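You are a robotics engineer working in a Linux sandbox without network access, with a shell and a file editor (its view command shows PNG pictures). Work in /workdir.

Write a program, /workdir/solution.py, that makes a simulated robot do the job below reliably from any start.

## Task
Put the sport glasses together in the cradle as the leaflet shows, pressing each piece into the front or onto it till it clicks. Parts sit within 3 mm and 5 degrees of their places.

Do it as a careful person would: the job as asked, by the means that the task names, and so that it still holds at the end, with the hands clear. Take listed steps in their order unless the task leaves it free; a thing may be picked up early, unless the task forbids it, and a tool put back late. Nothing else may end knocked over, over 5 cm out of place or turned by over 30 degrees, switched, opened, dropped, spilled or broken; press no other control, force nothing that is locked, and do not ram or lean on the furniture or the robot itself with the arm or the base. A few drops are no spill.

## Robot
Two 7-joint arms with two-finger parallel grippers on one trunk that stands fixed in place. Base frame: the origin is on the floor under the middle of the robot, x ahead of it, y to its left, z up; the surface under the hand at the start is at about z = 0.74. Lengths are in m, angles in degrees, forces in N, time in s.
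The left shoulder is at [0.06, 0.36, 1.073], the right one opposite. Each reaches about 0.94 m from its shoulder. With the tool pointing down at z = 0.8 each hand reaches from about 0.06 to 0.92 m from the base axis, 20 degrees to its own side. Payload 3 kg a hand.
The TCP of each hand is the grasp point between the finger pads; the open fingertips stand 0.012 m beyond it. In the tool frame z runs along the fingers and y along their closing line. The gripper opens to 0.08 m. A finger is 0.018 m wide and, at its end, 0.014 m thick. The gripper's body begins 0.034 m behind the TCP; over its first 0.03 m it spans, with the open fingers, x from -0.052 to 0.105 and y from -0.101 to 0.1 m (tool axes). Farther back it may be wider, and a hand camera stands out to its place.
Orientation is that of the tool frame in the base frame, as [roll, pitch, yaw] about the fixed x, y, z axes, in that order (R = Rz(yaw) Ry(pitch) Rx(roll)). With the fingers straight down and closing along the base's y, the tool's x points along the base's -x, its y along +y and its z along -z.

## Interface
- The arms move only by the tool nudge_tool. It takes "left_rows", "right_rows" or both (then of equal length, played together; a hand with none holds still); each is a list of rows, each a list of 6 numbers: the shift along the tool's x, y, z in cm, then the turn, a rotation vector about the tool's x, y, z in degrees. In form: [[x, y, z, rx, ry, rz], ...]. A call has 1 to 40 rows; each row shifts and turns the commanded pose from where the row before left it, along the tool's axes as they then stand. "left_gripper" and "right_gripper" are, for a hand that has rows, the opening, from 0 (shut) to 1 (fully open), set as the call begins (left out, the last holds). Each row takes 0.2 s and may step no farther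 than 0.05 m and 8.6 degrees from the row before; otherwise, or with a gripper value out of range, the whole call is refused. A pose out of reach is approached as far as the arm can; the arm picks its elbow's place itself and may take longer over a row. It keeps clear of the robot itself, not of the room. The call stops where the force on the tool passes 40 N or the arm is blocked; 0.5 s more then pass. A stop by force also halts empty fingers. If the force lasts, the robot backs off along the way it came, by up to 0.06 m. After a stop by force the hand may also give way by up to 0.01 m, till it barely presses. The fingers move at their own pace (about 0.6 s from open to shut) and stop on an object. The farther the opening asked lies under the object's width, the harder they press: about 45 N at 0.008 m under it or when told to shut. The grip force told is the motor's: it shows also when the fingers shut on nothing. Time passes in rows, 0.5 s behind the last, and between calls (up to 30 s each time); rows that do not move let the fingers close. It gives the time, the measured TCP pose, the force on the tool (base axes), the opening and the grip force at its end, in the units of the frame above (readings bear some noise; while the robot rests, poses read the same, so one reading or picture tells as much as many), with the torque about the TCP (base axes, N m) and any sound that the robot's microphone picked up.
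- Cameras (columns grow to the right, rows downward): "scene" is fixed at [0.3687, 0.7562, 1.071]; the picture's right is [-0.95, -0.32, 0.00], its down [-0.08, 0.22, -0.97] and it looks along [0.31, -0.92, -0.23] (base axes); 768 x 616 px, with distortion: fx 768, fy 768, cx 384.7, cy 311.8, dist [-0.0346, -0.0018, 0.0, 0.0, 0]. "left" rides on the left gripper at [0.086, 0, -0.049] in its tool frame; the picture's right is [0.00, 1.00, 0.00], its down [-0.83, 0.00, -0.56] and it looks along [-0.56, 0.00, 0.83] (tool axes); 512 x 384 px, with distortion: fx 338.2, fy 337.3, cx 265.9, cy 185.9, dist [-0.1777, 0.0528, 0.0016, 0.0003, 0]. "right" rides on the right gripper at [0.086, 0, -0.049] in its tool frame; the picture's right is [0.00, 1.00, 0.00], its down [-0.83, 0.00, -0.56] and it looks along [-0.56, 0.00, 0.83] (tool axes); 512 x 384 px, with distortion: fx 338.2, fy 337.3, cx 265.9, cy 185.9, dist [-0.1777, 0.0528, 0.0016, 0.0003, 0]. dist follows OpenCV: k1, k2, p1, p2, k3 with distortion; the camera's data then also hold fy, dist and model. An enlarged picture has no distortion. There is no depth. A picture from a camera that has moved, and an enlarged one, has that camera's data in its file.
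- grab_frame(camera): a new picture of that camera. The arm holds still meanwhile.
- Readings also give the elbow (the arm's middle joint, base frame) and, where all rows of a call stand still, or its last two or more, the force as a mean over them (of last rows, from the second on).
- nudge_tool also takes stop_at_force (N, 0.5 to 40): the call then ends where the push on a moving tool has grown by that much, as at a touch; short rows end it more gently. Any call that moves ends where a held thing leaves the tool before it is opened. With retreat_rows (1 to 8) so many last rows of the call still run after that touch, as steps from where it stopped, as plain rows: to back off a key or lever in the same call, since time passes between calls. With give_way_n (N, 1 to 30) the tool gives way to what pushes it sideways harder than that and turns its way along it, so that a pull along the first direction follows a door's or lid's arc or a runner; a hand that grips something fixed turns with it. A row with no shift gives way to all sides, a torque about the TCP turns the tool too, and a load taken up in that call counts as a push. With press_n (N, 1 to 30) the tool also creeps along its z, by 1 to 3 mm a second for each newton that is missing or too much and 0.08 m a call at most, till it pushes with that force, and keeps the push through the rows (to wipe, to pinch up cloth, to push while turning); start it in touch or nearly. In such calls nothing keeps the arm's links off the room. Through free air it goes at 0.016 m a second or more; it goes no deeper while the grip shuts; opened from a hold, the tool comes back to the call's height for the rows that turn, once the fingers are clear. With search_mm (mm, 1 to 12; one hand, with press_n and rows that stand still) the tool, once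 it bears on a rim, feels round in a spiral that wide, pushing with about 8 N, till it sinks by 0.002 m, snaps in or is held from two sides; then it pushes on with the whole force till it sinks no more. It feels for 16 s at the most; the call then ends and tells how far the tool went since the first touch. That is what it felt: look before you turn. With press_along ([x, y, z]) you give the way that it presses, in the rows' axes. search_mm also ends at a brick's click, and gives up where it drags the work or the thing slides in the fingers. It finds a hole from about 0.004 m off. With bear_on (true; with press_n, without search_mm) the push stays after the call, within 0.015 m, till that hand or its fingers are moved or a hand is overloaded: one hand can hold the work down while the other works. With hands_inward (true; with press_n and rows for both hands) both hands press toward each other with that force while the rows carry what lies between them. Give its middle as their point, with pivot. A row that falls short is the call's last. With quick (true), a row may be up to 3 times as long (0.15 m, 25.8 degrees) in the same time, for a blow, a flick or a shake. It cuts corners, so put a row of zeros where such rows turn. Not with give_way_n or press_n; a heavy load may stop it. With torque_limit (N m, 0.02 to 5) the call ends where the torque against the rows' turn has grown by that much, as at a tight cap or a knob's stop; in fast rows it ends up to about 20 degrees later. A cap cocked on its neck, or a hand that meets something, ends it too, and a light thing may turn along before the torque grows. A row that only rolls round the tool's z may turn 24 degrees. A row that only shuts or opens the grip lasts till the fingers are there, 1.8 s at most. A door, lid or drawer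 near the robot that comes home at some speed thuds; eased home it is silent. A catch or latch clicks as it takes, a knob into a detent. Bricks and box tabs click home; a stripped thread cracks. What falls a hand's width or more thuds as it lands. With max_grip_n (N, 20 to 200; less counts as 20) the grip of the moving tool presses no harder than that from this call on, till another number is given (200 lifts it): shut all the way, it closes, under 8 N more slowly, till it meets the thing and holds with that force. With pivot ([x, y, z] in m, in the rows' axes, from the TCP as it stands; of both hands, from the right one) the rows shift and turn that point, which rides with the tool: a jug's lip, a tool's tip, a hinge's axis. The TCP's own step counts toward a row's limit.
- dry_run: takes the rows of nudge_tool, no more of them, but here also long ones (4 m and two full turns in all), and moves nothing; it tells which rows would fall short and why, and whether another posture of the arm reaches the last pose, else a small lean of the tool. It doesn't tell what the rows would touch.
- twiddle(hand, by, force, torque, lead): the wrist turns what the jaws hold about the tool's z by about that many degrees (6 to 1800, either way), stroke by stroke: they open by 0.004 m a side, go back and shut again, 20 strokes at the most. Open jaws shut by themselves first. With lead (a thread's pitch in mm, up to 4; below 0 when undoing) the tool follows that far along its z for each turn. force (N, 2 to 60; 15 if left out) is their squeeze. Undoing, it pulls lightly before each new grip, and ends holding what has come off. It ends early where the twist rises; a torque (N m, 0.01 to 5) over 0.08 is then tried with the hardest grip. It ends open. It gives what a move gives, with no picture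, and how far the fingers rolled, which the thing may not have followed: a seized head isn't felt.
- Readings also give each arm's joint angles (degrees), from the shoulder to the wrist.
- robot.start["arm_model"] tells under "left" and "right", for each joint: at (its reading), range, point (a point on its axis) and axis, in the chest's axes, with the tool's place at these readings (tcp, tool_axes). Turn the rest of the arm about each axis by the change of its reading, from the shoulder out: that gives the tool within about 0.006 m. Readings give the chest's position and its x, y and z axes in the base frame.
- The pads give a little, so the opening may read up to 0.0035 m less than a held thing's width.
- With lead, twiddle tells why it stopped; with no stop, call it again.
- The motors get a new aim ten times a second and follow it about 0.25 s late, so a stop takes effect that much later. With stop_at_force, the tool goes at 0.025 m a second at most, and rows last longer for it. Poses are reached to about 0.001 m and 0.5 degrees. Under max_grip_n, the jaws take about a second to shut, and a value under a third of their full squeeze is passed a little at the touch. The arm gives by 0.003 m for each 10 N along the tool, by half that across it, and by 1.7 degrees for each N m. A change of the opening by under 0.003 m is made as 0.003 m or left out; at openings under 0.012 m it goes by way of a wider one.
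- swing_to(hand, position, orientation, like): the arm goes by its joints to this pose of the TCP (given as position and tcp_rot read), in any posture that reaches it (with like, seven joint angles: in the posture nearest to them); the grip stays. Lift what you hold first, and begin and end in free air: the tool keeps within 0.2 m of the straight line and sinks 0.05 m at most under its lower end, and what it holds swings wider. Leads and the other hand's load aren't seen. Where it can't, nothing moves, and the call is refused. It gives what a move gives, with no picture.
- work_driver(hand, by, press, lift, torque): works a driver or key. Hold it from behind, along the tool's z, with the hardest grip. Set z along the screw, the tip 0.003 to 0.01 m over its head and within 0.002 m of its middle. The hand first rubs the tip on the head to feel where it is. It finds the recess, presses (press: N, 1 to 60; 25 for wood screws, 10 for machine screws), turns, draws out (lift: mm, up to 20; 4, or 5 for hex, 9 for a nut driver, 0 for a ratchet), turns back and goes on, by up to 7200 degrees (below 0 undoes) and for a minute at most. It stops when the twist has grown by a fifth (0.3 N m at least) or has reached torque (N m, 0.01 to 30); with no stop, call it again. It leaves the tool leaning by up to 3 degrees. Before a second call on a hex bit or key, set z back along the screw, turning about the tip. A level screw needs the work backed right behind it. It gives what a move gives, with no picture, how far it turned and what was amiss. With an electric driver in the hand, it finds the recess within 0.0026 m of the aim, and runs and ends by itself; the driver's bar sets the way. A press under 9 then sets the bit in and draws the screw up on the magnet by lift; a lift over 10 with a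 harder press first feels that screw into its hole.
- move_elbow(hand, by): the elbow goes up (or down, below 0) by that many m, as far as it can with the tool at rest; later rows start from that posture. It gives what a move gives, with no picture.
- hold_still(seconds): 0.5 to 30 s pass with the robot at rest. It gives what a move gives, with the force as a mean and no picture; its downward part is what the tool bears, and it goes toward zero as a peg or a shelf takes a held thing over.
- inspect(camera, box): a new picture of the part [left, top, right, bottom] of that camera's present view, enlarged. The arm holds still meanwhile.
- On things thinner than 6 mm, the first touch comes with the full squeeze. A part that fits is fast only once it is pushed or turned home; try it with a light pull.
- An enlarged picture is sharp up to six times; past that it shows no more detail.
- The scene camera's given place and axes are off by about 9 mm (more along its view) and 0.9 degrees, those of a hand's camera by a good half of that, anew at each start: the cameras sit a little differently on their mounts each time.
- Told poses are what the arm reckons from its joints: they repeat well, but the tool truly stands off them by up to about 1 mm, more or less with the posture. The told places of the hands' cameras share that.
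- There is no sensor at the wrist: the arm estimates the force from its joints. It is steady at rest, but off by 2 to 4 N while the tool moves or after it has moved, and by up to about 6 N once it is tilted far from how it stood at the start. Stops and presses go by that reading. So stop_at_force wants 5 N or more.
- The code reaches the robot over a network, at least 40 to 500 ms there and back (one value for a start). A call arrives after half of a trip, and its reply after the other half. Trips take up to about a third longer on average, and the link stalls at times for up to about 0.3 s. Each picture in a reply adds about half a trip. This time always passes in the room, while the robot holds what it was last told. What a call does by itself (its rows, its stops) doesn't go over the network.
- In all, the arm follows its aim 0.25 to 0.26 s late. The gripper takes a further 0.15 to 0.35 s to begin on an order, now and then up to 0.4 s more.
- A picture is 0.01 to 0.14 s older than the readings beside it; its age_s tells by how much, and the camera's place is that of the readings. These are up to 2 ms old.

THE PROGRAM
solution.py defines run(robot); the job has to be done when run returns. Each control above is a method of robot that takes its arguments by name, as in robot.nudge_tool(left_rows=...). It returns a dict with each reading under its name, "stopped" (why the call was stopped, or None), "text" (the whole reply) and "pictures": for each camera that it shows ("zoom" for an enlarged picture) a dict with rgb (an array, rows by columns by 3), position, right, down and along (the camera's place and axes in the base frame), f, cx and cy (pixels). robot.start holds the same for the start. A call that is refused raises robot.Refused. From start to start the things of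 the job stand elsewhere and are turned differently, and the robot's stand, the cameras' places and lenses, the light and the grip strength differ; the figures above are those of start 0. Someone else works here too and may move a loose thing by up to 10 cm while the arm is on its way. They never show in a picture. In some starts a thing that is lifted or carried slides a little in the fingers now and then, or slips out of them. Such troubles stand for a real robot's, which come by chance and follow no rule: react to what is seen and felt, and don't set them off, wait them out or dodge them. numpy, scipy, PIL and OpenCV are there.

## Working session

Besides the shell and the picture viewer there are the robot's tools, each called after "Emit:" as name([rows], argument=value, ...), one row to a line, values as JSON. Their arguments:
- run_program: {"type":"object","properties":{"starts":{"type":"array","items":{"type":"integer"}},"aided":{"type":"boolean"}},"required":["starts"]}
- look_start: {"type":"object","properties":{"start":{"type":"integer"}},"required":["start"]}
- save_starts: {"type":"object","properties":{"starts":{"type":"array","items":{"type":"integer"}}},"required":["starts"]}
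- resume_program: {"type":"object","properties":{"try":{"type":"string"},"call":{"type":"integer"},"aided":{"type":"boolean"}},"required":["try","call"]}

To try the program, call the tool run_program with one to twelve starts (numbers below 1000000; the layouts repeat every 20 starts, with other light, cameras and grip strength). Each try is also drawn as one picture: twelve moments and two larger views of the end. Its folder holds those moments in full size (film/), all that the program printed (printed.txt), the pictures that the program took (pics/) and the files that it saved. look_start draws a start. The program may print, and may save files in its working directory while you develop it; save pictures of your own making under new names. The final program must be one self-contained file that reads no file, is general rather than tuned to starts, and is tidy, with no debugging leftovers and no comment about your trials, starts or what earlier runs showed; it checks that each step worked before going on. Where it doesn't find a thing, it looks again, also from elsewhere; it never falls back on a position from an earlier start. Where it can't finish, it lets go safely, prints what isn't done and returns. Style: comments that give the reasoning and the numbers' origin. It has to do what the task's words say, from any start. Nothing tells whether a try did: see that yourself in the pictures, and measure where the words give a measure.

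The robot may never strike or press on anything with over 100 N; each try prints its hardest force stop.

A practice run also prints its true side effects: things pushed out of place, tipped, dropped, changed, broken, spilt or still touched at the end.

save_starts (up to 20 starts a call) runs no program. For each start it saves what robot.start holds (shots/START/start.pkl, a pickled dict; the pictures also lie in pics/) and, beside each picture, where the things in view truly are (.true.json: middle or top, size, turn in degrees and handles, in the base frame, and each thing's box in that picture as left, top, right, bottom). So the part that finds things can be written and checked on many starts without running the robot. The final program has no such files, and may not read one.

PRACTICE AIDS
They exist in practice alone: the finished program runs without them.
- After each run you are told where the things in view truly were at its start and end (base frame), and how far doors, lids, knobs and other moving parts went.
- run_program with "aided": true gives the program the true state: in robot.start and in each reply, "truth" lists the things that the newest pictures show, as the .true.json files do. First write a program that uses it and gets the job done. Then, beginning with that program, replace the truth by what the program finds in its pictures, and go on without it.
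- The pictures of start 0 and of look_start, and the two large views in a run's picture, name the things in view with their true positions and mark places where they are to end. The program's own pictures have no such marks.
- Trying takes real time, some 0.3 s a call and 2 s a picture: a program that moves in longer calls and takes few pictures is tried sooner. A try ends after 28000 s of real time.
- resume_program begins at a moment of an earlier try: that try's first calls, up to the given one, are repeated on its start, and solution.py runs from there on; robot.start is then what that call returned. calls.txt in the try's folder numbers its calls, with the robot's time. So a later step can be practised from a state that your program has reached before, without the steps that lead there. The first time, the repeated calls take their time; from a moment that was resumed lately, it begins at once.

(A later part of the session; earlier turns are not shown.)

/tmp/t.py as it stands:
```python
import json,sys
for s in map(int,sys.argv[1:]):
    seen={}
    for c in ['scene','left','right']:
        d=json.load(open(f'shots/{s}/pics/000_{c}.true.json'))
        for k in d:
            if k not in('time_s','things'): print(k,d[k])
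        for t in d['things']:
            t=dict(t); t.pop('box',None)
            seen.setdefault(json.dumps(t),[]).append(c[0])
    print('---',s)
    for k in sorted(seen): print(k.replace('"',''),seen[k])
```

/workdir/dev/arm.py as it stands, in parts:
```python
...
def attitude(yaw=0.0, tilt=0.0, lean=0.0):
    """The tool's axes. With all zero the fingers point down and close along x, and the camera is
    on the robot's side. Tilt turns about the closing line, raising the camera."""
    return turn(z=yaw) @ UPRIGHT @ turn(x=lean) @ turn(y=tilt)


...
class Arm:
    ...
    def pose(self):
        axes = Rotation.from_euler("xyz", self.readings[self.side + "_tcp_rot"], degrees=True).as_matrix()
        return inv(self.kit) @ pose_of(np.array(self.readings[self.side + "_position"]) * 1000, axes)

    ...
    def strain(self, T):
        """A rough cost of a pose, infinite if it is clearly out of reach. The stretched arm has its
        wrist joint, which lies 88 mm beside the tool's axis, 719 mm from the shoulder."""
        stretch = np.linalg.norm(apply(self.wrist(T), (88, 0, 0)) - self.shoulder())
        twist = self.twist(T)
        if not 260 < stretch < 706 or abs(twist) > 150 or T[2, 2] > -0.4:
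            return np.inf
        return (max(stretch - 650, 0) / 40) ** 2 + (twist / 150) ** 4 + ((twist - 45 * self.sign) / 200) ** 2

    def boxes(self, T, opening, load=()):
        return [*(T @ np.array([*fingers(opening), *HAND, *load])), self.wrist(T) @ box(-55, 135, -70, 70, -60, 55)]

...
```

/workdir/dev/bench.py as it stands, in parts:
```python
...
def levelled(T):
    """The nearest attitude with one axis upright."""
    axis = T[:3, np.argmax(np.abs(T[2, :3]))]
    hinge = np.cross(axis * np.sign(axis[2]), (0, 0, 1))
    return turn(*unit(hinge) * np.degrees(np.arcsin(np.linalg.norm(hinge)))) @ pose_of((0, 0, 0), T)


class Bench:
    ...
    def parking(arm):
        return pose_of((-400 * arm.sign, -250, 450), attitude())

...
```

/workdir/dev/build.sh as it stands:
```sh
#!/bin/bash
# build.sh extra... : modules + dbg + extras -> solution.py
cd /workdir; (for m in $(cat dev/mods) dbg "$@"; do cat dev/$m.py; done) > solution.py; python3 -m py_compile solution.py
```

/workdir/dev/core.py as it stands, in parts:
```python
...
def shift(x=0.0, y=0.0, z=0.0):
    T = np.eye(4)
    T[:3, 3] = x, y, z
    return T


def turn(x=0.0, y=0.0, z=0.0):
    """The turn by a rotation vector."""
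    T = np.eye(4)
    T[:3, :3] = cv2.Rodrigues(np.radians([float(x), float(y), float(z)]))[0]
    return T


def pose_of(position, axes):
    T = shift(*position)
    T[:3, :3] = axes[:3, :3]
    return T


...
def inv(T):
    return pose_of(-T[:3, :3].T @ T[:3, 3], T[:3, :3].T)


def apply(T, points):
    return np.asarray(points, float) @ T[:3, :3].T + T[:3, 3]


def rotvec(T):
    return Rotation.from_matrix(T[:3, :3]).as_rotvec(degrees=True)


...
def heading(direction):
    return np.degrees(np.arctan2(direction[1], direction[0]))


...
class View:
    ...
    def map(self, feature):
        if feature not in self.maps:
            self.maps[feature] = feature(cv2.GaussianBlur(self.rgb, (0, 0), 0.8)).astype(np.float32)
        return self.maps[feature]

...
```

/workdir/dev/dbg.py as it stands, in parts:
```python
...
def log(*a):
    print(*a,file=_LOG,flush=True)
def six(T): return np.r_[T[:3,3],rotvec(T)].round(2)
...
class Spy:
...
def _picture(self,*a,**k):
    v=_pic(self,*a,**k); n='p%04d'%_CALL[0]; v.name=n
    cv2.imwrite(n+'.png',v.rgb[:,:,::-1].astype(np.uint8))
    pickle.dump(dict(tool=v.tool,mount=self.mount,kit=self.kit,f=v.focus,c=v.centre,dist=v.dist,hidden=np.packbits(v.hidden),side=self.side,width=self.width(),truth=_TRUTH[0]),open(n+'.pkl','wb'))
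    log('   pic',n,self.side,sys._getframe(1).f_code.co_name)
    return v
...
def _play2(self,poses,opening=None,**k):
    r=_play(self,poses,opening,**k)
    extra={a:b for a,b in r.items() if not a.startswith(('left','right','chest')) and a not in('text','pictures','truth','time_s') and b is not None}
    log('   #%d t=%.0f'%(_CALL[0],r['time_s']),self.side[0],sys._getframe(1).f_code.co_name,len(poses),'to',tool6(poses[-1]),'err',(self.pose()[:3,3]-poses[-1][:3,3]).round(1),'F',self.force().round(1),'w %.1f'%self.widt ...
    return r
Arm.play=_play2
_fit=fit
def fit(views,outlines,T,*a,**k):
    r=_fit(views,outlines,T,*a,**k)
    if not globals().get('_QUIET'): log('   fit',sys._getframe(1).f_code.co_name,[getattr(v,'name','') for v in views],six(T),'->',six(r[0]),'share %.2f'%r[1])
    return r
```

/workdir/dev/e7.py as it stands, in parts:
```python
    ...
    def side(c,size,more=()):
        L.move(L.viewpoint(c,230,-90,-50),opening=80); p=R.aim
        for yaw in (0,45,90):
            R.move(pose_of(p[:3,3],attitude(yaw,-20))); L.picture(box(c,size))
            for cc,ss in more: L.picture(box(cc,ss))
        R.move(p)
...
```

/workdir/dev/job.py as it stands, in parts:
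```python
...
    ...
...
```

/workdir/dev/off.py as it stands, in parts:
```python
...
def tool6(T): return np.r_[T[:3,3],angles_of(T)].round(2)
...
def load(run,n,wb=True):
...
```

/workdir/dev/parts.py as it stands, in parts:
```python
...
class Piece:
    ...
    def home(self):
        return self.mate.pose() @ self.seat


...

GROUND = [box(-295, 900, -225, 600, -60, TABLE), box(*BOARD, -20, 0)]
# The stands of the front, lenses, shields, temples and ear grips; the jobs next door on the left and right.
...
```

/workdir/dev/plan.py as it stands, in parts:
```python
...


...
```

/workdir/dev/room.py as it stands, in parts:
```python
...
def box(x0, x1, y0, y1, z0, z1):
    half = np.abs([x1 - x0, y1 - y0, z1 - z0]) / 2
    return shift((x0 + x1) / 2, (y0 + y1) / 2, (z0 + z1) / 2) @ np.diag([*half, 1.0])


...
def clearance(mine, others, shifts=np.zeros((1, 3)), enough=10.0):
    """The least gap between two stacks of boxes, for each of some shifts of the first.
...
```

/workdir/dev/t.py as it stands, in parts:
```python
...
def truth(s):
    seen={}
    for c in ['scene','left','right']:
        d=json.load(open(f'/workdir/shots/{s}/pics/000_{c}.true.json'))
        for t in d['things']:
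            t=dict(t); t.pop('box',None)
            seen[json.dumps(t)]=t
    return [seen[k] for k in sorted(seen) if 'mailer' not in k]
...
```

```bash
def grips(piece, pose, room, lean):
    """The free grips on a piece. Each has a tool pose in the piece's frame, and the offsets from it at
    which the pads still bite, with a cost that grows as they cover less of the faces."""
    room = np.array([*room, *pose @ piece.bulk])
    for axis, faces, dislike in piece.holds:
        width = 2 * abs(faces[axis, axis])
        points = np.insert(list(itertools.product(np.linspace(-1, 1, 9), repeat=2)), axis, 0, 1) @ faces[:3, :3]
        for closing, angle in itertools.product((np.eye(3)[axis], -np.eye(3)[axis]), range(0, 360, 5)):
            ahead = np.roll(closing, 1)
            G = shift(*faces[:3, 3]) @ turn(*closing * angle)
            G[:3, :3] = G[:3, :3] @ np.column_stack([np.cross(closing, ahead), closing, ahead])
            T = pose @ G
            if T[2, 2] > -np.cos(np.radians(lean)):
                continue
            x, _, z = np.moveaxis(points @ G[:3, :3] - OFFSETS[:, None], -1, 0)
            bite = np.minimum(FINGER - np.abs(x), FINGER - np.abs(z - TIP + FINGER)).clip(0)
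            good = bite.max(1) > 1.9
            offsets, costs = OFFSETS[good], dislike - 2 * np.log(np.sqrt(bite[good]).mean(1))
            for air in (6, 2.5):
                opening = width + 2 * air
                free = clearance(T @ np.array([*fingers(opening), *fingers(width + 3), *HAND]), room,
                                 offsets @ T[:3, :3].T, 1) > 0.25
                if free.any():
                    yield Grip(G, width, opening, offsets[free], costs[free] + (air < 6))
                offsets, costs = offsets[~free], costs[~free]
                if not len(offsets):
                    break


def resting(piece, spot, axes):
    """The pose of a piece with its middle over a spot and its lowest point on the board."""
    T = pose_of((0, 0, 0), axes)
    return shift(*spot - apply(T, piece.middle)[:2], 0.3 - apply(T, piece.corners)[:, 2].min()) @ T


def transfer(bench, piece, pose, goals, lean=56):
    """The best way to take a piece from a pose to one of some goals, each with a cost, in one grip."""
    room = bench.room(piece)
    options = []
    for grip in grips(piece, pose, room, lean):
        start = pose @ grip.pose
        again = 2 * sum(gap(start, T)[0] < 25 and gap(start, T)[1] < 20 for T in piece.failed)
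        for arm in bench.arms:
            effort = arm.strain(start) + again + 0.3 * (arm is not bench.arm) + 2 * (1 + start[2, 2])
            for cost, goal in goals if effort < np.inf else ():
                end = goal @ grip.pose
                if end[2, 2] < -0.4 and abs(end[2, 1]) < 0.2:
                    cost += effort + arm.strain(end) + 2 * (1 + end[2, 2])
                    options.append((cost + grip.costs.min(), cost, arm, grip, goal))
    # The first figure is the least an option can cost; the true one is worked out when it heads the queue.
    queue = [(option[0], k, None) for k, option in enumerate(options) if option[0] < np.inf]
    heapq.heapify(queue)
    refused = []
    while queue and len(refused) < 25:
        _, k, offset = heapq.heappop(queue)
        _, cost, arm, grip, goal = options[k]
        if offset is None:
            end = goal @ grip.pose
            hand = [*arm.boxes(end, grip.width + 6), *end @ np.array(fingers(grip.width))]
            costs = np.where(clearance(hand, room, grip.offsets @ end[:3, :3].T, 1) > 0.25, grip.costs, np.inf)
            if costs.min() < np.inf:
                heapq.heappush(queue, (cost + costs.min(), k, grip.offsets[np.argmin(costs)]))
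            continue
        start, end = (T @ grip.pose @ shift(*offset) for T in (pose, goal))
        if clearance([b for h in range(0, 121, 20) for b in arm.boxes(raised(start, h), grip.opening)], room)[0] < 0:
            continue
        if arm.reaches(raised(start, HOVER), start, raised(start, HOVER), raised(end, HOVER), end):
            correction = inv(pose) @ piece.lies
            return Plan(arm, inv(piece.lies) @ start, grip.width, grip.opening, goal @ correction)
        refused.append(k)
    return None


def free_spots(bench, piece):
    """Two places on the empty front of the board, near its middle and far from loose pieces."""
    others = [other.pose()[:2, 3] for other in bench.known(piece)]
    spots = [np.array([u, v]) for u in range(-200, 201, 40) for v in (-155, -120)]
    spots.sort(key=lambda spot: 0.15 * abs(spot[0]) + 0.2 * spot[1]
               - min(110, *(np.linalg.norm(spot - other) for other in others)))
    return spots[0], next(spot for spot in spots if np.linalg.norm(spot - spots[0]) > 70)


def plan_step(bench, piece):
    """The next grip on a piece, and whether it takes it to its seat. If none does, the piece is
    stood on its foot on the board; failing that, laid there so that the next grip can do so."""
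    pose, level = piece.lies, levelled(piece.lies)
    flat = gap(level, pose)[1] < 6
    lowest = apply(pose, piece.corners)[:, 2].min()
    on_board = flat and abs(lowest) < 2.5
    if on_board and piece.hole:
        pose = piece.lies = raised(resting(piece, pose[:2, 3], level), -0.3)
    elif lowest < TABLE or on_board and lowest < 0:
        pose = piece.lies = raised(pose, (0 if on_board else TABLE) - lowest)

    seats = [(0, raised(piece.home(), piece.let_go) @ turn(z=yaw)) for yaw in ((0, 180) if piece.hole else (0,))]
    plan = transfer(bench, piece, pose, seats)
    if plan:
        return plan, True

    spots = free_spots(bench, piece)
    headings = [turn(z=yaw) for yaw in range(0, 360, 45)]
    if piece.hole and piece.size[2] < 15 and on_board and level[2, 2] < 0.5:
        # The hand can't lean a full right angle. But a pad falls over only from 32 degrees on,
        # so it may be let go 13 degrees short.
        tips = [(0, turn())] + [(0.5, turn(*way * 13 * np.eye(3)[np.argmax(piece.size)])) for way in (1, -1)]
        plan = transfer(bench, piece, pose, [(cost + 0.3 * k, resting(piece, spot, yaw @ tip))
                                             for k, spot in enumerate(spots) for yaw in headings for cost, tip in tips])
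        if plan:
            return plan, False

    goals = []
    room = bench.room(piece)
    lying = [turn(*way * 90 * np.eye(3)[np.argmax(piece.size[:2])]) for way in (1, -1)]
    for spot, yaw in itertools.product(spots, headings):
        for face in lying if piece.size[2] > piece.size.min() and level[2, 2] < 0.5 else ():
            goal = resting(piece, spot, yaw @ face)
            leaning = pose_of((*spot, 16), attitude(heading(goal[:3, 2]) - 90, 45))
            goals.append((min(8, *(arm.strain(leaning) + 8 * (clearance(arm.boxes(leaning, 56), room)[0] < 0)
                                   for arm in bench.arms)), goal))
        goals.append((6, resting(piece, spot, yaw @ level)))
    # If no grip is square to the piece, one nearly so will do: the jaws turn it as they shut.
    for axes in (pose, level, *(turn(z=yaw) @ level for yaw in (20, -20, 40, -40))):
        taken = pose_of(apply(pose, piece.middle), axes) @ shift(*-piece.middle)
        plan = transfer(bench, piece, taken, goals)
        if plan:
            return plan, False
    raise Trouble("no grip on the %s is free" % piece.name)
E
cat > job.py <<'E'


# ---------------------------------------------------------------- the job

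class Job(Bench):

    def pick(self, piece, plan):
        """Look at the piece from right over the grip, take it and lift it."""
        arm, planned = plan.arm, piece.lies @ plan.grip
        piece.failed.append(planned)
        self.go(arm, raised(planned, HOVER), plan.opening)
        if not self.check(piece):
            raise Trouble("the %s is not where it was" % piece.name)
        T = piece.lies @ plan.grip
        if gap(planned, T)[0] > 2.5 or gap(planned, T)[1] > 4:
            piece.failed.pop()
            return False
        # Come down along the pads. Fingertips that are to skim the ground feel for it.
        up = unit((0, 0, 1) - T[:3, 1] * T[2, 1])
        skims = clearance(T @ np.array(fingers(plan.opening)), GROUND)[0]
        beyond = 5.0 * (skims < 1.5)
        aim = arm.creep(T, [shift(*up * height) @ T for height in (24, 12, 4)])
        short = arm.touch(shift(*up * -beyond) @ aim) - beyond
        piece.sure = False
        if short > 3:
            raise Trouble("the fingers met something over the %s" % piece.name)
        if beyond:
            T = raised(T, short + skims)
            arm.move(raised(arm.aim, 0.4))
        x, _, z = (inv(arm.pose()) @ T)[:3, 3]
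        arm.jaws(0, max_grip_n=piece.squeeze)
        # The pads give by up to 3.5 mm, as stated.
        if not max(plan.width - 3.6, 0.8) < arm.width() < plan.width + 1.5:
            arm.jaws(plan.opening)
            raise Trouble("the jaws missed the %s" % piece.name)
        self.held, self.hold = piece, shift(x, 0, z) @ inv(plan.grip)
        self.overview = []
        arm.move(raised(arm.aim, 20), step=7)
        arm.move(raised(arm.aim, HOVER - 20), step=15)
        if arm.width() < 0.8:
            raise Trouble("the %s slipped out" % piece.name)
        piece.failed.pop()
        return True

    def check_hold(self):
        """See how the piece sits in the jaws. It can have slid or turned only along the pads."""
        arm, piece = self.arm, self.held
        view = arm.picture(apply(arm.pose() @ self.hold, piece.corners), 5)
        for other in self.known():
            for solid in other.solids if other.colour is piece.colour and other is not self.cradle else ():
                view.hide(apply(other.pose(), solid))
        found = [fit([view], piece.outlines, view.tool @ self.hold, spread, reach, view.tool)
                 for spread, reach in (((1, 0.5, 0.5, 1, 1, 2), 1.5), ((4, 0.5, 4, 1, 6, 2), 3), ((4, 0.5, 4, 1, 10, 2), 8))]
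        T, share, _ = found[np.argmax([f[1] for f in found] + np.array([0.1, 0.03, 0]))]
        if share > 0.4:
            self.hold = inv(view.tool) @ T

    def release(self, piece):
        arm = self.arm
        piece.lies, self.held = arm.pose() @ self.hold, None
        arm.jaws(arm.width() + 6.5)
        arm.move(raised(arm.aim, 25), step=9)
        arm.move(raised(arm.aim, HOVER - 25))

    def put_down(self, piece, goal):
        T = goal @ inv(self.hold)
        self.go(self.arm, raised(T, HOVER))
        self.arm.touch(raised(self.arm.creep(T, [raised(T, 24), raised(T, 8)]), -10))
        self.release(piece)
        piece.lies = goal

    def feel_in(self, piece, T):
        """Lower the held piece, and where it stands on the rim, try all round. Tells whether it went in."""
        arm = self.arm
        foot = apply(self.hold, piece.foot)
        aim = arm.creep(T, [raised(T, piece.travel + height) for height in (16, 9, 5.5, 3)], foot)
        # The mouths are chamfered by about 0.8 mm, so tries may lie twice that apart.
        for offset in [*AROUND * 1.5, *AROUND[1:] @ turn(z=30)[:3, :3] * 2.7]:
            if offset.any():
                arm.move(raised(arm.aim, 2))
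                aim = arm.creep(shift(*offset) @ T, [raised(shift(*offset) @ T, piece.travel + 3)], foot)
            height = arm.touch(raised(aim, -5), 6) - 5
            if piece.let_go > 0 or height < piece.travel - 3:
                return height < piece.travel + 2.5
        return False

    def press_home(self, piece):
        """Press on a piece that stands in its seat with the shut fingers."""
        arm, top = self.arm, apply(piece.home(), piece.top)
        room = self.room(piece)
        poses = [pose_of(top, attitude(yaw, tilt)) @ shift(-FINGER if tilt else 0, 0, -TIP)
                 for yaw in range(0, 360, 30) for tilt in (0, -15)]
        poses = [T for T in poses if clearance(arm.boxes(raised(T, 1.5), 0), room)[0] > 0]
        for T in sorted(poses, key=lambda T: arm.strain(T) + 30 * T[2, 2]):
            if self.route(arm, raised(T, HOVER), 0):
                self.go(arm, raised(T, HOVER), 0)
                clicks = arm.clicks
                for force in (27, 34):
                    aim = arm.creep(T, [raised(T, piece.travel + 6)])
                    arm.touch(raised(aim, -25), force)
                    if arm.clicks > clicks:
                        break
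                arm.move(raised(T, HOVER), step=15)
                return

    def insert(self, piece, plan):
        arm, front = self.arm, self.pieces[0]
        base = self.cradle if piece is front else front
        twin = turn(z=180 * (gap(piece.home(), plan.goal)[1] > 90))
        self.go(arm, raised(piece.home() @ twin @ inv(self.hold), HOVER))
        self.check_hold()
        if piece.mate is base and not self.check(base):
            raise Trouble("the %s is not where it was" % base.name)
        clicks = arm.clicks
        if not self.feel_in(piece, piece.home() @ twin @ inv(self.hold)):
            raise Trouble("the %s did not go in" % piece.name)
        if piece is not front and piece.let_go < 0:
            arm.touch(raised(arm.aim, -piece.travel - 18), 27)
        self.release(piece)
        if piece is front:
            piece.lies = piece.home()
            if not self.check(piece, self.look(piece, piece.lies[:3, 3])) or gap(piece.lies, piece.home())[0] > 3:
                raise Trouble("the front does not lie in the cradle")
            return
        if arm.clicks == clicks:
            self.press_home(piece)
        if arm.clicks == clicks:
            raise Trouble("the %s did not click" % piece.name)
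        piece.fast = piece.sure = True

    def recover(self):
        """After any trouble: note whether the hand is empty, and get it clear."""
        arm, piece = self.arm, self.held
        arm.play([arm.aim] * 3)
        if piece and arm.width() < 0.8:
            below = apply(arm.pose() @ self.hold, piece.middle)[:2]
            piece.lies, self.held = resting(piece, below, turn(y=90) if piece.wobble else turn()), None
        arm.play(arm.line(arm.aim, raised(arm.aim, 30), 10))

    def fit_in(self, piece):
        misses = 0
        for _ in range(16):
            try:
                if not self.held:
                    misses = 0
                    for thing in (self.cradle, self.pieces[0], piece):
                        if not thing.sure:
                            self.find(thing)
                    plan, to_seat = plan_step(self, piece)
                    if not self.pick(piece, plan):
                        continue
                if misses >= 2:
                    self.put_down(piece, piece.lies)
                elif to_seat:
                    return self.insert(piece, plan)
                else:
                    self.put_down(piece, plan.goal)
            except Trouble as trouble:
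                print("Trying again:", trouble)
                misses += 1
                self.recover()
        raise Lost("the %s could not be fitted" % piece.name)

    def assemble(self):
        self.set_up()
        # All loose pieces are found first, for each is in the way of the others.
        for piece in self.pieces:
            if not piece.sure:
                self.find(piece)
        for piece in self.pieces:
            self.fit_in(piece)
        self.go(self.arm, self.parking(self.arm))


def run(robot):
    Job(robot).assemble()
E
python3 - <<'E'
s=open('core.py').read()
s=s.replace("import itertools\n","import heapq\nimport itertools\n")
s=s.replace('''def redness(c):''','''def warmth(c):
    return -coolness(c)


def redness(c):''')
s=s.replace('''def rectangle(''','''AROUND = np.array([(0, 0, 0)] + [turn(z=yaw)[:3, 0] for yaw in range(0, 360, 60)])     # a point and six round it


def rectangle(''',1)
open('core.py','w').write(s)
s=open('arm.py').read()
s=s.replace('''TIP = 12.2 ''','''class Lost(Exception):
    """The job can't be finished."""


TIP = 12.2 ''')
open('arm.py','w').write(s)
E
echo "core room arm kit parts bench plan job" > mods; cat rect0.py | head -30; cat t.py
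```

```text
from cal_off import *
from t import truth
def kit(s):
    T={}
    for t in truth(s%20): T.setdefault(t['name'],[]).append(t)
    f=np.array(T['frame front'][0]['centre'][:2])*1000; d=np.array(T['left sport temple'][0]['centre'][:2])*1000-f
    a=heading(d)+np.degrees(np.arctan2(6.5,395))
    return shift(*f,749)@turn(z=a)@shift(172.5,-99.5)
if __name__=='__main__':
  out=[]
  for s in range(20):
    d=pickle.load(open(f'/workdir/shots/{s}/start.pkl','rb')); K=kit(s)
    u,v=np.meshgrid(np.arange(-450,450,2.),np.arange(330,-330,-2.))
    P=apply(K,np.stack([u,v,0*u-9],-1)); im=np.zeros(u.shape+(3,),np.float32)
    for c in ('scene','right','left'):
        V=View(d['pictures'][c],np.eye(4)); px=V.project(P); ok=V.shows(px)
        im[ok]=sample(V.rgb,px)[ok]
    im=im.astype(np.uint8)
    for y in (150,200,250,-200,-250): im[(330-y)//2,::4]=(255,0,255)
    for x in (-300,-350,300,350): im[::4,(x+450)//2]=(255,0,255)
    cv2.putText(im,str(s),(5,20),0,0.7,(255,0,0),2); out.append(im)
    print(s,K[:2,3].round(),[(t['name'][0],)+tuple(int(x) for x in apply(inv(K),np.array(t['centre'])*1000)[:2]) for t in truth(s) if t['name'][-3:] in('pad','rip')])
  cv2.imwrite('/workdir/v/m.png',np.vstack([np.hstack(out[i:i+4]) for i in range(0,20,4)])[:,:,::-1])
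import json,sys
def truth(s):
    seen={}
    for c in ['scene','left','right']:
        d=json.load(open(f'/workdir/shots/{s}/pics/000_{c}.true.json'))
        for t in d['things']:
            t=dict(t); t.pop('box',None)
            seen[json.dumps(t)]=t
    return [seen[k] for k in sorted(seen) if 'mailer' not in k]
if __name__=='__main__':
  for s in map(int,sys.argv[1:]):
    print('---',s)
    for t in truth(s): print(t['name'],t['centre'],t['yaw'],t['tilt'],t['foot_top_z'])
```

```bash
cd /workdir/dev; cat > simplan.py <<'E'
from off import *
import time
from t import truth
def kitpose(s):
    T={}
    for t in truth(s%20): T.setdefault(t['name'],[]).append(t)
    f=np.array(T['frame front'][0]['centre'][:2])*1000; d=np.array(T['left sport temple'][0]['centre'][:2])*1000-f
    return shift(*f,749)@turn(z=heading(d)+np.degrees(np.arctan2(6.5,395)))@shift(172.5,-99.5)
class Fake:
    Refused=KeyError
    def __init__(s,n): s.start=pickle.load(open(f'/workdir/shots/{n}/start.pkl','rb'))
    def dry_run(s,**k): return {}
def make(s,flip=0):
    J=Job(Fake(s)); K=kitpose(s); J.leaflet=shift(0,200,TABLE)
    for a in J.arms: a.kit=K; a.aim=J.parking(a)
    for t in truth(s):
        for p in J.pieces:
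            if p.name==t['name'] and p.lies is None:
                c=apply(inv(K),np.array(t['centre'])*1000); yaw=t['yaw']-heading(K[:3,0])+180*flip
                F=turn(x=t['tilt']) if t['tilt'] in(0,180) else turn(x=90) if p.name[0]=='b' else turn(y=90)
                p.lies=pose_of(c,turn(z=yaw)@F); p.sure=True; break
    return J
if __name__=='__main__':
  V=sys.argv[1]=='v'
  for s in map(int,sys.argv[2:]):
    J=make(s); o='%d'%s; t0=time.time()
    for p in J.pieces:
        o+=' '+p.name[0]+':'
        if p.lies is None: o+='?'; p.lies=p.home(); p.fast=True; continue
        for k in range(5):
            t=time.time()
            try: pl,fin=plan_step(J,p)
            except Trouble as e: o+='!!%s'%p.lies[:3,3].round(); break
            J.arm=pl.arm; o+=pl.arm.side[0].upper()
            if V: print(p.name[:5],pl.arm.side[0],tool6(p.lies@pl.grip).round(),'->',tool6(pl.goal@pl.grip).round(),'G',pl.grip[:3,3].round(1),'w',pl.width,pl.opening,fin,'%.1fs'%(time.time()-t))
            p.lies=resting(p,pl.goal[:2,3],levelled(pl.goal))
            if fin: break
        p.lies=p.home(); p.fast=p is not J.pieces[0]
    print(o,'%.0fs'%(time.time()-t0),flush=True)
E
OMP_NUM_THREADS=1 python3 simplan.py v 13
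```

```text
front l [-102.  101.   32.    0.  -15.    0.] -> [ 71.   4.  33.   0. -15.   0.] G [70.6  1.4 20. ] w 8.900000000000006 20.900000000000006 True 1.0s
nose  r [-221. -213.    6.   -0.  -50.    0.] -> [-17.  -2.  34.  90.  40.   0.] G [-6.1  0.  11.9] w 15.0 27.0 True 0.7s
nose  r [-130.  -76.   13.   37.   -0.    0.] -> [  40. -155.   13.   45.   -0.    0.] G [-9.   0.   0.5] w 15.0 27.0 False 4.1s
nose  r [  35. -150.   15.   45.   50.    0.] -> [  47. -162.   16.   45.  -27.    0.] G [-11.5  -0.    6.7] w 15.0 27.0 False 1.9s
nose  r [  39. -154.   16.   45.  -10.    0.] -> [ 10.  -2.  32.  90. -10.   0.] G [ 1.2 -0.  10.4] w 15.0 27.0 True 0.9s
brow  r [ 259. -215.    4.    8.    0.    0.] -> [  40. -155.   13.   45.    0.    0.] G [0.  8.5 0. ] w 44.0 56.0 False 1.6s
brow  l [  44. -159.   14. -135.   15.    0.] -> [  40. -164.   14.   -0.  -62.   -0.] G [-0.  10.5  5.4] w 44.0 56.0 False 1.9s
brow  l [  40. -155.   14.  -90.    0.    0.] -> [-34.  26.  31. -90.   0.   0.] G [0. 0. 9.] w 8.0 20.0 True 0.8s
brow  r [125. 169.   5.  -4.  -5.   0.] -> [  40. -155.   14.   45.   -5.    0.] G [-0.1  9.5  0.3] w 44.0 56.0 False 5.4s
brow  l [  45. -157.   14. -115.   15.    0.] -> [  40. -164.   14.    0.  -62.    0.] G [ 0.  10.5  5.4] w 44.0 56.0 False 1.9s
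brow  r [  40. -155.   14.   90.   -0.   -0.] -> [34. 26. 31. 90. -0.  0.] G [0. 0. 9.] w 8.0 20.0 True 0.8s
side  r [142.  16.  34.   0.  -0.   0.] -> [-70.  -2.  48.   0.  -0.   0.] G [ 0.  1. 32.] w 2.9 14.9 True 1.0s
side  r [228.  16.  34.   0.  -0.   0.] -> [70. -2. 48.  0. -0.  0.] G [ 0.  1. 32.] w 2.9 14.9 True 0.8s
templ r [149.  90. 125.   0.  -0.   0.] -> [-64.  14. 139.   0.  -0.   0.] G [  6.9  -6.  122.5] w 3.5 15.5 True 0.5s
templ r [221.  90. 125.   0.  -0.   0.] -> [ 64.  14. 139.   0.  -0.   0.] G [ -6.9  -6.  122.5] w 3.5 15.5 True 0.5s
ear g l [-74. -83.  15. 153.  25.   0.] -> [-75.  14. 142. -90. -65.   0.] G [-11.    0.    2.4] w 12.0 24.0 True 1.8s
ear g r [-13. 108.  13.  22.  -5.   0.] -> [ -80. -155.   14.   90.   -5.    0.] G [-9.1  0.   0.2] w 12.0 24.0 False 3.1s
ear g r [ -82. -155.   15.   90.   25.    0.] -> [ 75.  14. 142.  90. -65.   0.] G [-11.    0.    2.4] w 12.0 24.0 True 0.7s
13 f:L l:!![-228.  -16.   15.] l:!![-142.  -16.   15.] n:R n:RRR b:RLL b:RLR s:R s:R t:R t:R e:L e:RR 44s
```

```bash
cd /workdir/dev; python3 - <<'E'
s=open('plan.py').read()
s=s.replace("good = bite.max(1) > 1.9","good = bite.max(1) > min(1.9, 0.6 * piece.size.min())")
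s=s.replace(" + 2 * (1 + start[2, 2])","").replace(" + 2 * (1 + end[2, 2])","")
open('plan.py','w').write(s)
s=open('arm.py').read()
s=s.replace('''        if not 260 < stretch < 706 or abs(twist) > 150 or T[2, 2] > -0.4:
            return np.inf
        return (max(stretch - 650, 0) / 40) ** 2 + (twist / 150) ** 4 + ((twist - 45 * self.sign) / 200) ** 2''','''        slant = np.degrees(np.arccos(min(-T[2, 2], 1)))
        if not 260 < stretch < 706 or abs(twist) > 150 or slant > 61:
            return np.inf
        return ((max(stretch - 650, 0) / 40) ** 2 + (twist / 150) ** 4 + ((twist - 45 * self.sign) / 200) ** 2
                + (slant / 70) ** 2 + (slant / 60) ** 6)''')
open('arm.py','w').write(s)
s=open('parts.py').read()
s=s.replace("box(-295, 900, -225, 600, -60, TABLE)","box(-400, 900, -330, 600, -60, TABLE)")
open('parts.py','w').write(s)
E
export OMP_NUM_THREADS=1 OPENBLAS_NUM_THREADS=1; python3 simplan.py v 1 | cut -c1-130 & python3 simplan.py 0 2 3 > /tmp/o2; wait; cat /tmp/o2
```

```text
front l [-102.  102.   32.    0.  -10.    0.] -> [ 71.   6.  33.   0. -10.   0.] G [70.6  2.5 19.7] w 8.900000000000006 20.9000000
lens l [-241.  -16.   28.  -90.   15.    0.] -> [-51.   0.  33. -90.  15.   0.] G [-13.5   0.   13.2] w 41.0 53.0 True 0.6s
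lens l [-128.  -16.   28.  -90.  -10.    0.] -> [ 52.   0.  32. -90. -10.   0.] G [14.5  0.  12.5] w 41.0 53.0 True 0.8s
nose  l [   2. -212.    4.  -17.    5.   -0.] -> [-122. -160.   14.  -17.    5.   -0.] G [ 5.3  0.  -8. ] w 15.0 27.0 False 2.3s
nose  l [-120. -155.   13.  -17.    0.   -0.] -> [-120. -155.   13.  -17.    0.   -0.] G [ 0.   0.  -7.5] w 15.0 27.0 False 3.1s
nose  l [-120. -155.   13.  -17.    0.   -0.] -> [-120. -155.   13.  -17.    0.   -0.] G [ 0.   0.  -7.5] w 15.0 27.0 False 3.0s
nose  l [-120. -155.   13.  -17.    0.   -0.] -> [-120. -155.   13.  -17.    0.   -0.] G [ 0.   0.  -7.5] w 15.0 27.0 False 3.1s
nose  l [-120. -155.   13.  -17.    0.   -0.] -> [-120. -155.   13.  -17.    0.   -0.] G [ 0.   0.  -7.5] w 15.0 27.0 False 3.0s
nose  l [-218. -198.   15. -149.   50.    0.] -> [-160. -165.   16.   -0.  -27.    0.] G [-11.5   0.    6.7] w 15.0 27.0 False 1.6
nose  l [-160. -156.   16.   -0.   10.    0.] -> [ 10.  -2.  32. -90.  10.   0.] G [-1.2  0.  10.4] w 15.0 27.0 True 0.8s
brow  l [-51. -96.  12.   6.  -0.   0.] -> [  -0. -155.   13.  -45.   -0.    0.] G [0.  8.5 0. ] w 44.0 56.0 False 4.5s
brow  l [   5. -150.   15.  -45.   45.    0.] -> [  -7. -162.   16.  -45.  -32.    0.] G [ 0.  11.3  7.1] w 44.0 56.0 False 2.2s
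brow  l [   0. -155.   14. -135.    0.    0.] -> [-34.  26.  31. -90.   0.   0.] G [-0.  0.  9.] w 8.0 20.0 True 1.0s
brow  l [  88.  -82.   15. -127.   50.    0.] -> [  -7. -162.   16.  -45.  -27.    0.] G [ 0.  11.1  7. ] w 44.0 56.0 False 3.5s
brow  l [   0. -155.   14. -135.   -0.    0.] -> [ 34.  26.  31. -90.   0.   0.] G [-0.  0.  9.] w 8.0 20.0 True 0.9s
side  l [142.  16.  34.   0. -15.   0.] -> [-70.  -3.  48.   0. -15.   0.] G [ 0.   0.2 31.9] w 2.9 14.9 True 0.9s
side  r [228.  16.  34.   0.  -5.   0.] -> [70. -2. 48.  0. -5.  0.] G [ 0.   0.7 32. ] w 2.9 14.9 True 0.8s
templ r [149.  87. 126.   0. -35.   0.] -> [-64.  11. 140.   0. -35.   0.] G [  6.9  -8.2 123.5] w 3.5 15.5 True 0.6s
templ r [221.  89. 125.   0. -10.   0.] -> [ 64.  13. 139.   0. -10.   0.] G [ -6.9  -6.5 122.5] w 3.5 15.5 True 0.6s
ear g r [ 162. -215.    4.  -10.   -0.    0.] -> [ -80. -155.   13.   45.   -0.    0.] G [-8.5  0.   0. ] w 30.0 42.0 False 2.1s
ear g l [ -76. -151.   15.  -45.   40.    0.] -> [-75.  14. 146. -90. -50.   0.] G [-11.2   0.    6.1] w 12.0 24.0 True 0.9s
ear g r [ 204. -167.   15.   84.   50.    0.] -> [ 74.  14. 145.  90. -40.   0.] G [-10.8   0.    5.9] w 12.0 24.0 True 0.7s
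1 f:L l:L l:L n:LLLLL n:LL b:LLL b:LL s:L s:R t:R t:R e:RL e:R 39s
2 f:L l:L l:L n:LLL n:LLL b:LL b:RR s:R s:R t:R t:R e:L e:RR 30s
3 f:L l:R l:R n:RLL n:LRR b:LL b:RLL s:L s:R t:R t:R e:L e:RR 37s
```

```bash
cd /workdir/dev; python3 - <<'E'
s=open('plan.py').read()
a=s.index("    spots = free_spots(bench, piece)\n    headings"); b=s.index("    # If no grip is square")
s=s[:a]+'''    # The hand can't lean by a full right angle. But a pad falls over only from 32 degrees on,
    # so it may be let go 13 degrees short.
    hinge = np.eye(3)[np.argmax(piece.size[:2])]
    tips = [(0, turn()), (0.5, turn(*13 * hinge)), (0.5, turn(*-13 * hinge))]
    places = [(0.3 * k, spot, turn(z=yaw)) for k, spot in enumerate(free_spots(bench, piece))
              for yaw in range(0, 360, 45)]
    if piece.hole and piece.size[2] < 15 and on_board and abs(level[2, 2]) < 0.5:
        plan = transfer(bench, piece, pose, [(cost + extra, resting(piece, spot, yaw @ tip))
                                             for cost, spot, yaw in places for extra, tip in tips])
        if plan:
            return plan, False

    goals = [(cost + 6, resting(piece, spot, yaw @ level)) for cost, spot, yaw in places]
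    if piece.size[2] > piece.size.min() and level[2, 2] < 0.5:
        room = bench.room(piece)
        for (cost, spot, yaw), way in itertools.product(places, (90, -90)):
            axes = yaw @ turn(*way * hinge)
            leaning = pose_of((*spot, 16), attitude(heading(axes[:3, 2]) - 90, 45))
            cost += min(4, *(arm.strain(leaning) + 4 * (clearance(arm.boxes(leaning, 56), room)[0] < 0)
                             for arm in bench.arms))
            goals += [(cost + extra, resting(piece, spot, axes @ tip))
                      for extra, tip in tips[:3 if level[2, 2] < -0.5 else 1]]
'''+s[b:]
open('plan.py','w').write(s)

s=open('dbg.py').read()
s=s.replace("side=self.side,width","side=self.side,white=self.white,width")
s=s.replace("extra={a:b for a,b in r.items() if not a.startswith(('left','right','chest'))","extra={a:str(b)[:110] for a,b in r.items() if not a.startswith(('left','right','chest','stopped in'))")
a=s.index("_fit=fit")
s=s[:a]+'''_fit=fit
def fit(views,outlines,T,*a,**k):
    r=_fit(views,outlines,T,*a,**k)
    f=sys._getframe(1)
    while f.f_code.co_name[0]=='<': f=f.f_back
    if f.f_code.co_name not in('measure','hole_down'): log('   fit',f.f_code.co_name,[getattr(v,'name','') for v in views],six(T),'by',np.r_[r[0][:3,3]-T[:3,3],rotvec(r[0]@inv(T))].round(2),'share %.2f'%r[1])
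    _FITS.append(([getattr(v,'name','') for v in views],f.f_code.co_name,getattr(f.f_locals.get('piece'),'no',None),r[0],r[1]))
    return r
_FITS=[]; _JOB=[None]
def tru(piece):
    J=_JOB[0]; c=apply(J.arm.pose()@J.hold if J.held is piece else piece.pose(),piece.middle) if piece.lies is not None else np.zeros(3)
    C=[(apply(inv(J.arm.kit),np.array(t['centre'])*1000),t) for t in _TRUTH[0] or [] if piece.name in t['name']]
    if not C: return ''
    p,t=min(C,key=lambda x:np.linalg.norm(x[0]-c))
    return 'TRUE-est %s tilt %s yaw %.0f'%((p-c).round(1),t['tilt'],t['yaw']-heading(J.arm.kit[:3,0]))
def _wrap(cls,name):
    f=getattr(cls,name)
    def g(self,*a,**k):
        piece=a[0] if a and isinstance(a[0],Piece) else self.held
        log('>',name,piece.name if piece else '','#%d'%_CALL[0])
        try: r=f(self,*a,**k)
        except Exception as e: log('<!',name,repr(e)[:200]); raise
        log('<',name,r,six(piece.lies) if piece and piece.lies is not None else '',tru(piece) if piece and name in('measure','check','check_hold') else '')
        pickle.dump(_FITS,open('fits.pkl','wb'))
        return r
    setattr(cls,name,g)
for _n in 'measure check check_hold pick put_down feel_in press_home insert recover survey fit_in'.split(): _wrap(Job,_n)
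_plan=plan_step
def plan_step(J,p):
    st=dict(arms=[{k:v for k,v in a.__dict__.items() if k not in('robot','readings')} for a in J.arms],arm=J.arms.index(J.arm),leaflet=J.leaflet,
        pieces=[{k:getattr(q,k) for k in('lies','sure','fast','failed')} for q in (J.cradle,*J.pieces)],no=p.no)
    pickle.dump(st,open('state%04d.pkl'%_CALL[0],'wb')); c=_CALL[0]; t=time.time()
    pl,fin=_plan(J,p)
    log('PLAN #%d'%c,p.name,pl.arm.side[0],tool6(p.lies@pl.grip).round(),'->',tool6(pl.goal@pl.grip).round(),'G',pl.grip[:3,3].round(1),'w %.1f %.1f'%(pl.width,pl.opening),fin,'dry %d %.1fs'%(_CALL[0]-c,time.time()-t))
    return pl,fin
_init=Job.__init__
def _init2(self,robot):
    _init(self,robot); _JOB[0]=self
    for i,p in enumerate(self.pieces): p.no=i
    self.cradle.no=-1
Job.__init__=_init2
_run=run
def run(robot):
    robot=Spy(robot)
    if robot.start['time_s']>1:
        path=open('/workdir/dev/resume.txt').read().strip(); st=pickle.load(open(path,'rb')); _CALL[0]=int(path[-8:-4])
        robot.start=dict(robot.start,pictures={a['side']:a['lens'] for a in st['arms']})
        J=Job(robot)
        for a,d in zip(J.arms,st['arms']): a.__dict__.update(d)
        for a,d in zip((J.cradle,*J.pieces),st['pieces']): a.__dict__.update(d)
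        J.arm=J.arms[st['arm']]; J.leaflet=st['leaflet']
        if 'resumed' in globals(): return resumed(J,st['no'])
        for p in J.pieces[st['no']:]: J.fit_in(p)
        return J.go(J.arm,J.parking(J.arm))
    try: _run(robot)
    finally: print('calls',_CALL[0],'real %.0f'%(time.time()-_T0),''.join(p.name[0] if p.fast else '-' for p in _JOB[0].pieces[1:]))
'''
open('dbg.py','w').write(s)
E
./build.sh
export OMP_NUM_THREADS=1 OPENBLAS_NUM_THREADS=1; nohup python3 simplan.py q 0 1 4 5 6 7 8 9 10 11 12 14 15 16 17 18 19 > /tmp/o2 2>&1 &
```

```text
(no output)
```

Emit:
run_program(starts=[2,13], aided=true)

```text
start 2: the program crashed; ended at 1668 s after 1216 calls; force stops 0; side effects: none; picture: runs/015_start2/film.png
truly, at the start (base frame, m): frame front middle [0.791, 0.183, 0.767], turned -97.0 degrees; left mirror lens middle [0.673, 0.168, 0.764], turned -97.0 degrees; nose pad middle [0.549, -0.048, 0.753], turned -24.0 degrees; brow pad middle [0.482, -0.112, 0.753], turned 178.0 degrees; side shield middle [0.659, -0.204, 0.772], turned -97.0 degrees; left sport temple middle [0.738, -0.207, 0.816], turned -97.0 degrees; ear grip middle [0.781, -0.156, 0.753], turned 75.0 degrees; right mirror lens middle [0.683, 0.252, 0.764], turned -97.0 degrees; nose pad middle [0.699, 0.205, 0.753], turned 21.0 degrees; brow pad middle [0.481, 0.0, 0.753], turned -81.0 degrees; side shield middle [0.669, -0.118, 0.772], turned -97.0 degrees; right sport temple middle [0.747, -0.133, 0.816], turned -97.0 degrees; ear grip middle [0.571, -0.136, 0.753], turned -128.0 degrees; brown mailer left wall top middle [0.571, -0.321, 0.741], turned to 0.0 degrees (shut 90.0, open 0.0); brown mailer left outer wall middle [0.567, -0.356, 0.741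], turned to -0.0 degrees (shut 90.0, open 0.0); brown mailer left inner wall middle [0.575, -0.287, 0.741], turned to 0.0 degrees (shut 90.0, open 0.0)
truly, at the end (base frame, m): frame front middle [0.676, 0.023, 0.769], turned -96.0 degrees; left mirror lens middle [0.669, -0.014, 0.766], turned -96.0 degrees; nose pad middle [0.67, 0.012, 0.774], turned -96.0 degrees; brow pad middle [0.703, 0.054, 0.774], turned 83.0 degrees; side shield middle [0.659, -0.204, 0.772], turned -97.0 degrees; left sport temple middle [0.739, -0.207, 0.816], turned -97.0 degrees; ear grip middle [0.781, -0.156, 0.753], turned 76.0 degrees; right mirror lens middle [0.677, 0.06, 0.766], turned -96.0 degrees; nose pad middle [0.673, 0.034, 0.774], turned 84.0 degrees; brow pad middle [0.683, -0.01, 0.772], turned 80.0 degrees; side shield middle [0.669, -0.119, 0.772], turned -97.0 degrees; right sport temple middle [0.747, -0.134, 0.816], turned -97.0 degrees; ear grip middle [0.571, -0.136, 0.753], turned -128.0 degrees; nose rest middle [0.746, 0.392, 0.776], turned -97.0 degrees; nose rest middle [0.805, 0.385, 0.776], turned -97.0 degrees; nose rest middle [0.865, 0.378, 0.776], turned -97.0 degrees
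truly, parts that move: brown mailer left wall top turns from 90 (shut) to 0 (open) degrees: 0 at the start, 0 to 0 on the way, 0 at the end; brown mailer left outer wall turns from 90 (shut) to 0 (open) degrees: -0 at the start, -0 to -0 on the way, -0 at the end; brown mailer left inner wall turns from 90 (shut) to 0 (open) degrees: 0 at the start, 0 to 0 on the way, 0 at the end; brown mailer left lid wing turns from 90 (shut) to 0 (open) degrees: 0 at the start, 0 to 0 on the way, 0 at the end; brown mailer left back ear turns from 90 (shut) to 0 (open) degrees: 0 at the start, 0 to 0 on the way, 0 at the end
Trying again: the nose pad did not go in
Trying again: the nose pad did not go in
Trying again: the brow pad did not go in
Trying again: the brow pad did not go in
Trying again: the brow pad did not go in
calls 1216 real 1848 llnnb-------
Traceback (most recent call last):
  File "solution.py", line 1440, in run
    try: _run(robot)
         ~~~~^^^^^^^
  File "solution.py", line 1350, in run
    Job(robot).assemble()
    ~~~~~~~~~~~~~~~~~~~^^
  File "solution.py", line 1345, in assemble
    self.fit_in(piece)
    ~~~~~~~~~~~^^^^^^^
  File "solution.py", line 1406, in g
    try: r=f(self,*a,**k)
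           ~^^^^^^^^^^^^^
  File "solution.py", line 1322, in fit_in
    self.find(thing)
    ~~~~~~~~~^^^^^^^
  File "solution.py", line 1006, in find
    raise Lost("the %s was not found" % piece.name)
<run_path>.Lost: the brow pad was not found

start 13: the program crashed; ended at 1390 s after 895 calls; force stops 0; side effects: none; picture: runs/015_start13/film.png
truly, at the start (base frame, m): frame front middle [0.757, 0.081, 0.767], turned -93.0 degrees; left mirror lens middle [0.64, 0.058, 0.764], turned -93.0 degrees; nose pad middle [0.579, 0.047, 0.753], turned 34.0 degrees; brow pad middle [0.812, -0.22, 0.744], turned -77.0 degrees; side shield middle [0.652, -0.314, 0.772], turned -93.0 degrees; left sport temple middle [0.731, -0.312, 0.816], turned -93.0 degrees; ear grip middle [0.572, -0.01, 0.753], turned 150.0 degrees; right mirror lens middle [0.644, 0.142, 0.764], turned -93.0 degrees; nose pad middle [0.459, 0.144, 0.749], turned 177.0 degrees; brow pad middle [0.422, -0.334, 0.744], turned -85.0 degrees; side shield middle [0.656, -0.228, 0.772], turned -93.0 degrees; right sport temple middle [0.735, -0.238, 0.816], turned -93.0 degrees; ear grip middle [0.757, -0.079, 0.753], turned 19.0 degrees; nose rest middle [0.697, 0.286, 0.776], turned -93.0 degrees; nose rest middle [0.757, 0.283, 0.776], turned -93.0 degrees; brown mailer left inner wall middle [0.574, -0.403, 0.741], turned to 0.0 degrees (shut 90.0, open 0.0)
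truly, at the end (base frame, m): frame front middle [0.653, -0.085, 0.769], turned -94.0 degrees; left mirror lens middle [0.648, -0.122, 0.766], turned -93.0 degrees; nose pad middle [0.648, -0.096, 0.774], turned -94.0 degrees; brow pad middle [0.812, -0.22, 0.744], turned -77.0 degrees; side shield middle [0.652, -0.314, 0.772], turned -93.0 degrees; left sport temple middle [0.732, -0.311, 0.816], turned -93.0 degrees; ear grip middle [0.572, -0.01, 0.753], turned 157.0 degrees; right mirror lens middle [0.653, -0.048, 0.766], turned -93.0 degrees; nose pad middle [0.649, -0.074, 0.774], turned -94.0 degrees; brow pad middle [0.679, -0.053, 0.774], turned -93.0 degrees; side shield middle [0.656, -0.228, 0.772], turned -93.0 degrees; right sport temple middle [0.735, -0.238, 0.816], turned -93.0 degrees; ear grip middle [0.757, -0.079, 0.753], turned 18.0 degrees
truly, parts that move: brown mailer left inner wall turns from 90 (shut) to 0 (open) degrees: 0 at the start, 0 to 0 on the way, 0 at the end; brown mailer left front ear turns from 90 (shut) to 0 (open) degrees: -0 at the start, -0 to -0 on the way, -0 at the end; brown mailer left wall top turns from 90 (shut) to 0 (open) degrees: 0 at the start, 0 to 0 on the way, 0 at the end
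Trying again: the brow pad did not go in
Trying again: the brow pad did not go in
Trying again: the brow pad did not go in
Trying again: the brow pad did not go in
Trying again: the brow pad did not go in
Trying again: no grip on the brow pad is free
Trying again: no grip on the brow pad is free
Trying again: no grip on the brow pad is free
Trying again: no grip on the brow pad is free
Trying again: no grip on the brow pad is free
Trying again: no grip on the brow pad is free
Trying again: no grip on the brow pad is free
Trying again: no grip on the brow pad is free
Trying again: no grip on the brow pad is free
Trying again: no grip on the brow pad is free
Trying again: no grip on the brow pad is free
Trying again: no grip on the brow pad is free
Trying again: no grip on the brow pad is free
Trying again: no grip on the brow pad is free
Trying again: no grip on the brow pad is free
Trying again: no grip on the brow pad is free
calls 895 real 1592 llnnb-------
Traceback (most recent call last):
  File "solution.py", line 1440, in run
    try: _run(robot)
         ~~~~^^^^^^^
  File "solution.py", line 1350, in run
    Job(robot).assemble()
    ~~~~~~~~~~~~~~~~~~~^^
  File "solution.py", line 1345, in assemble
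    self.fit_in(piece)
    ~~~~~~~~~~~^^^^^^^
  File "solution.py", line 1406, in g
    try: r=f(self,*a,**k)
           ~^^^^^^^^^^^^^
  File "solution.py", line 1336, in fit_in
    raise Lost("the %s could not be fitted" % piece.name)
<run_path>.Lost: the brow pad could not be fitted
```

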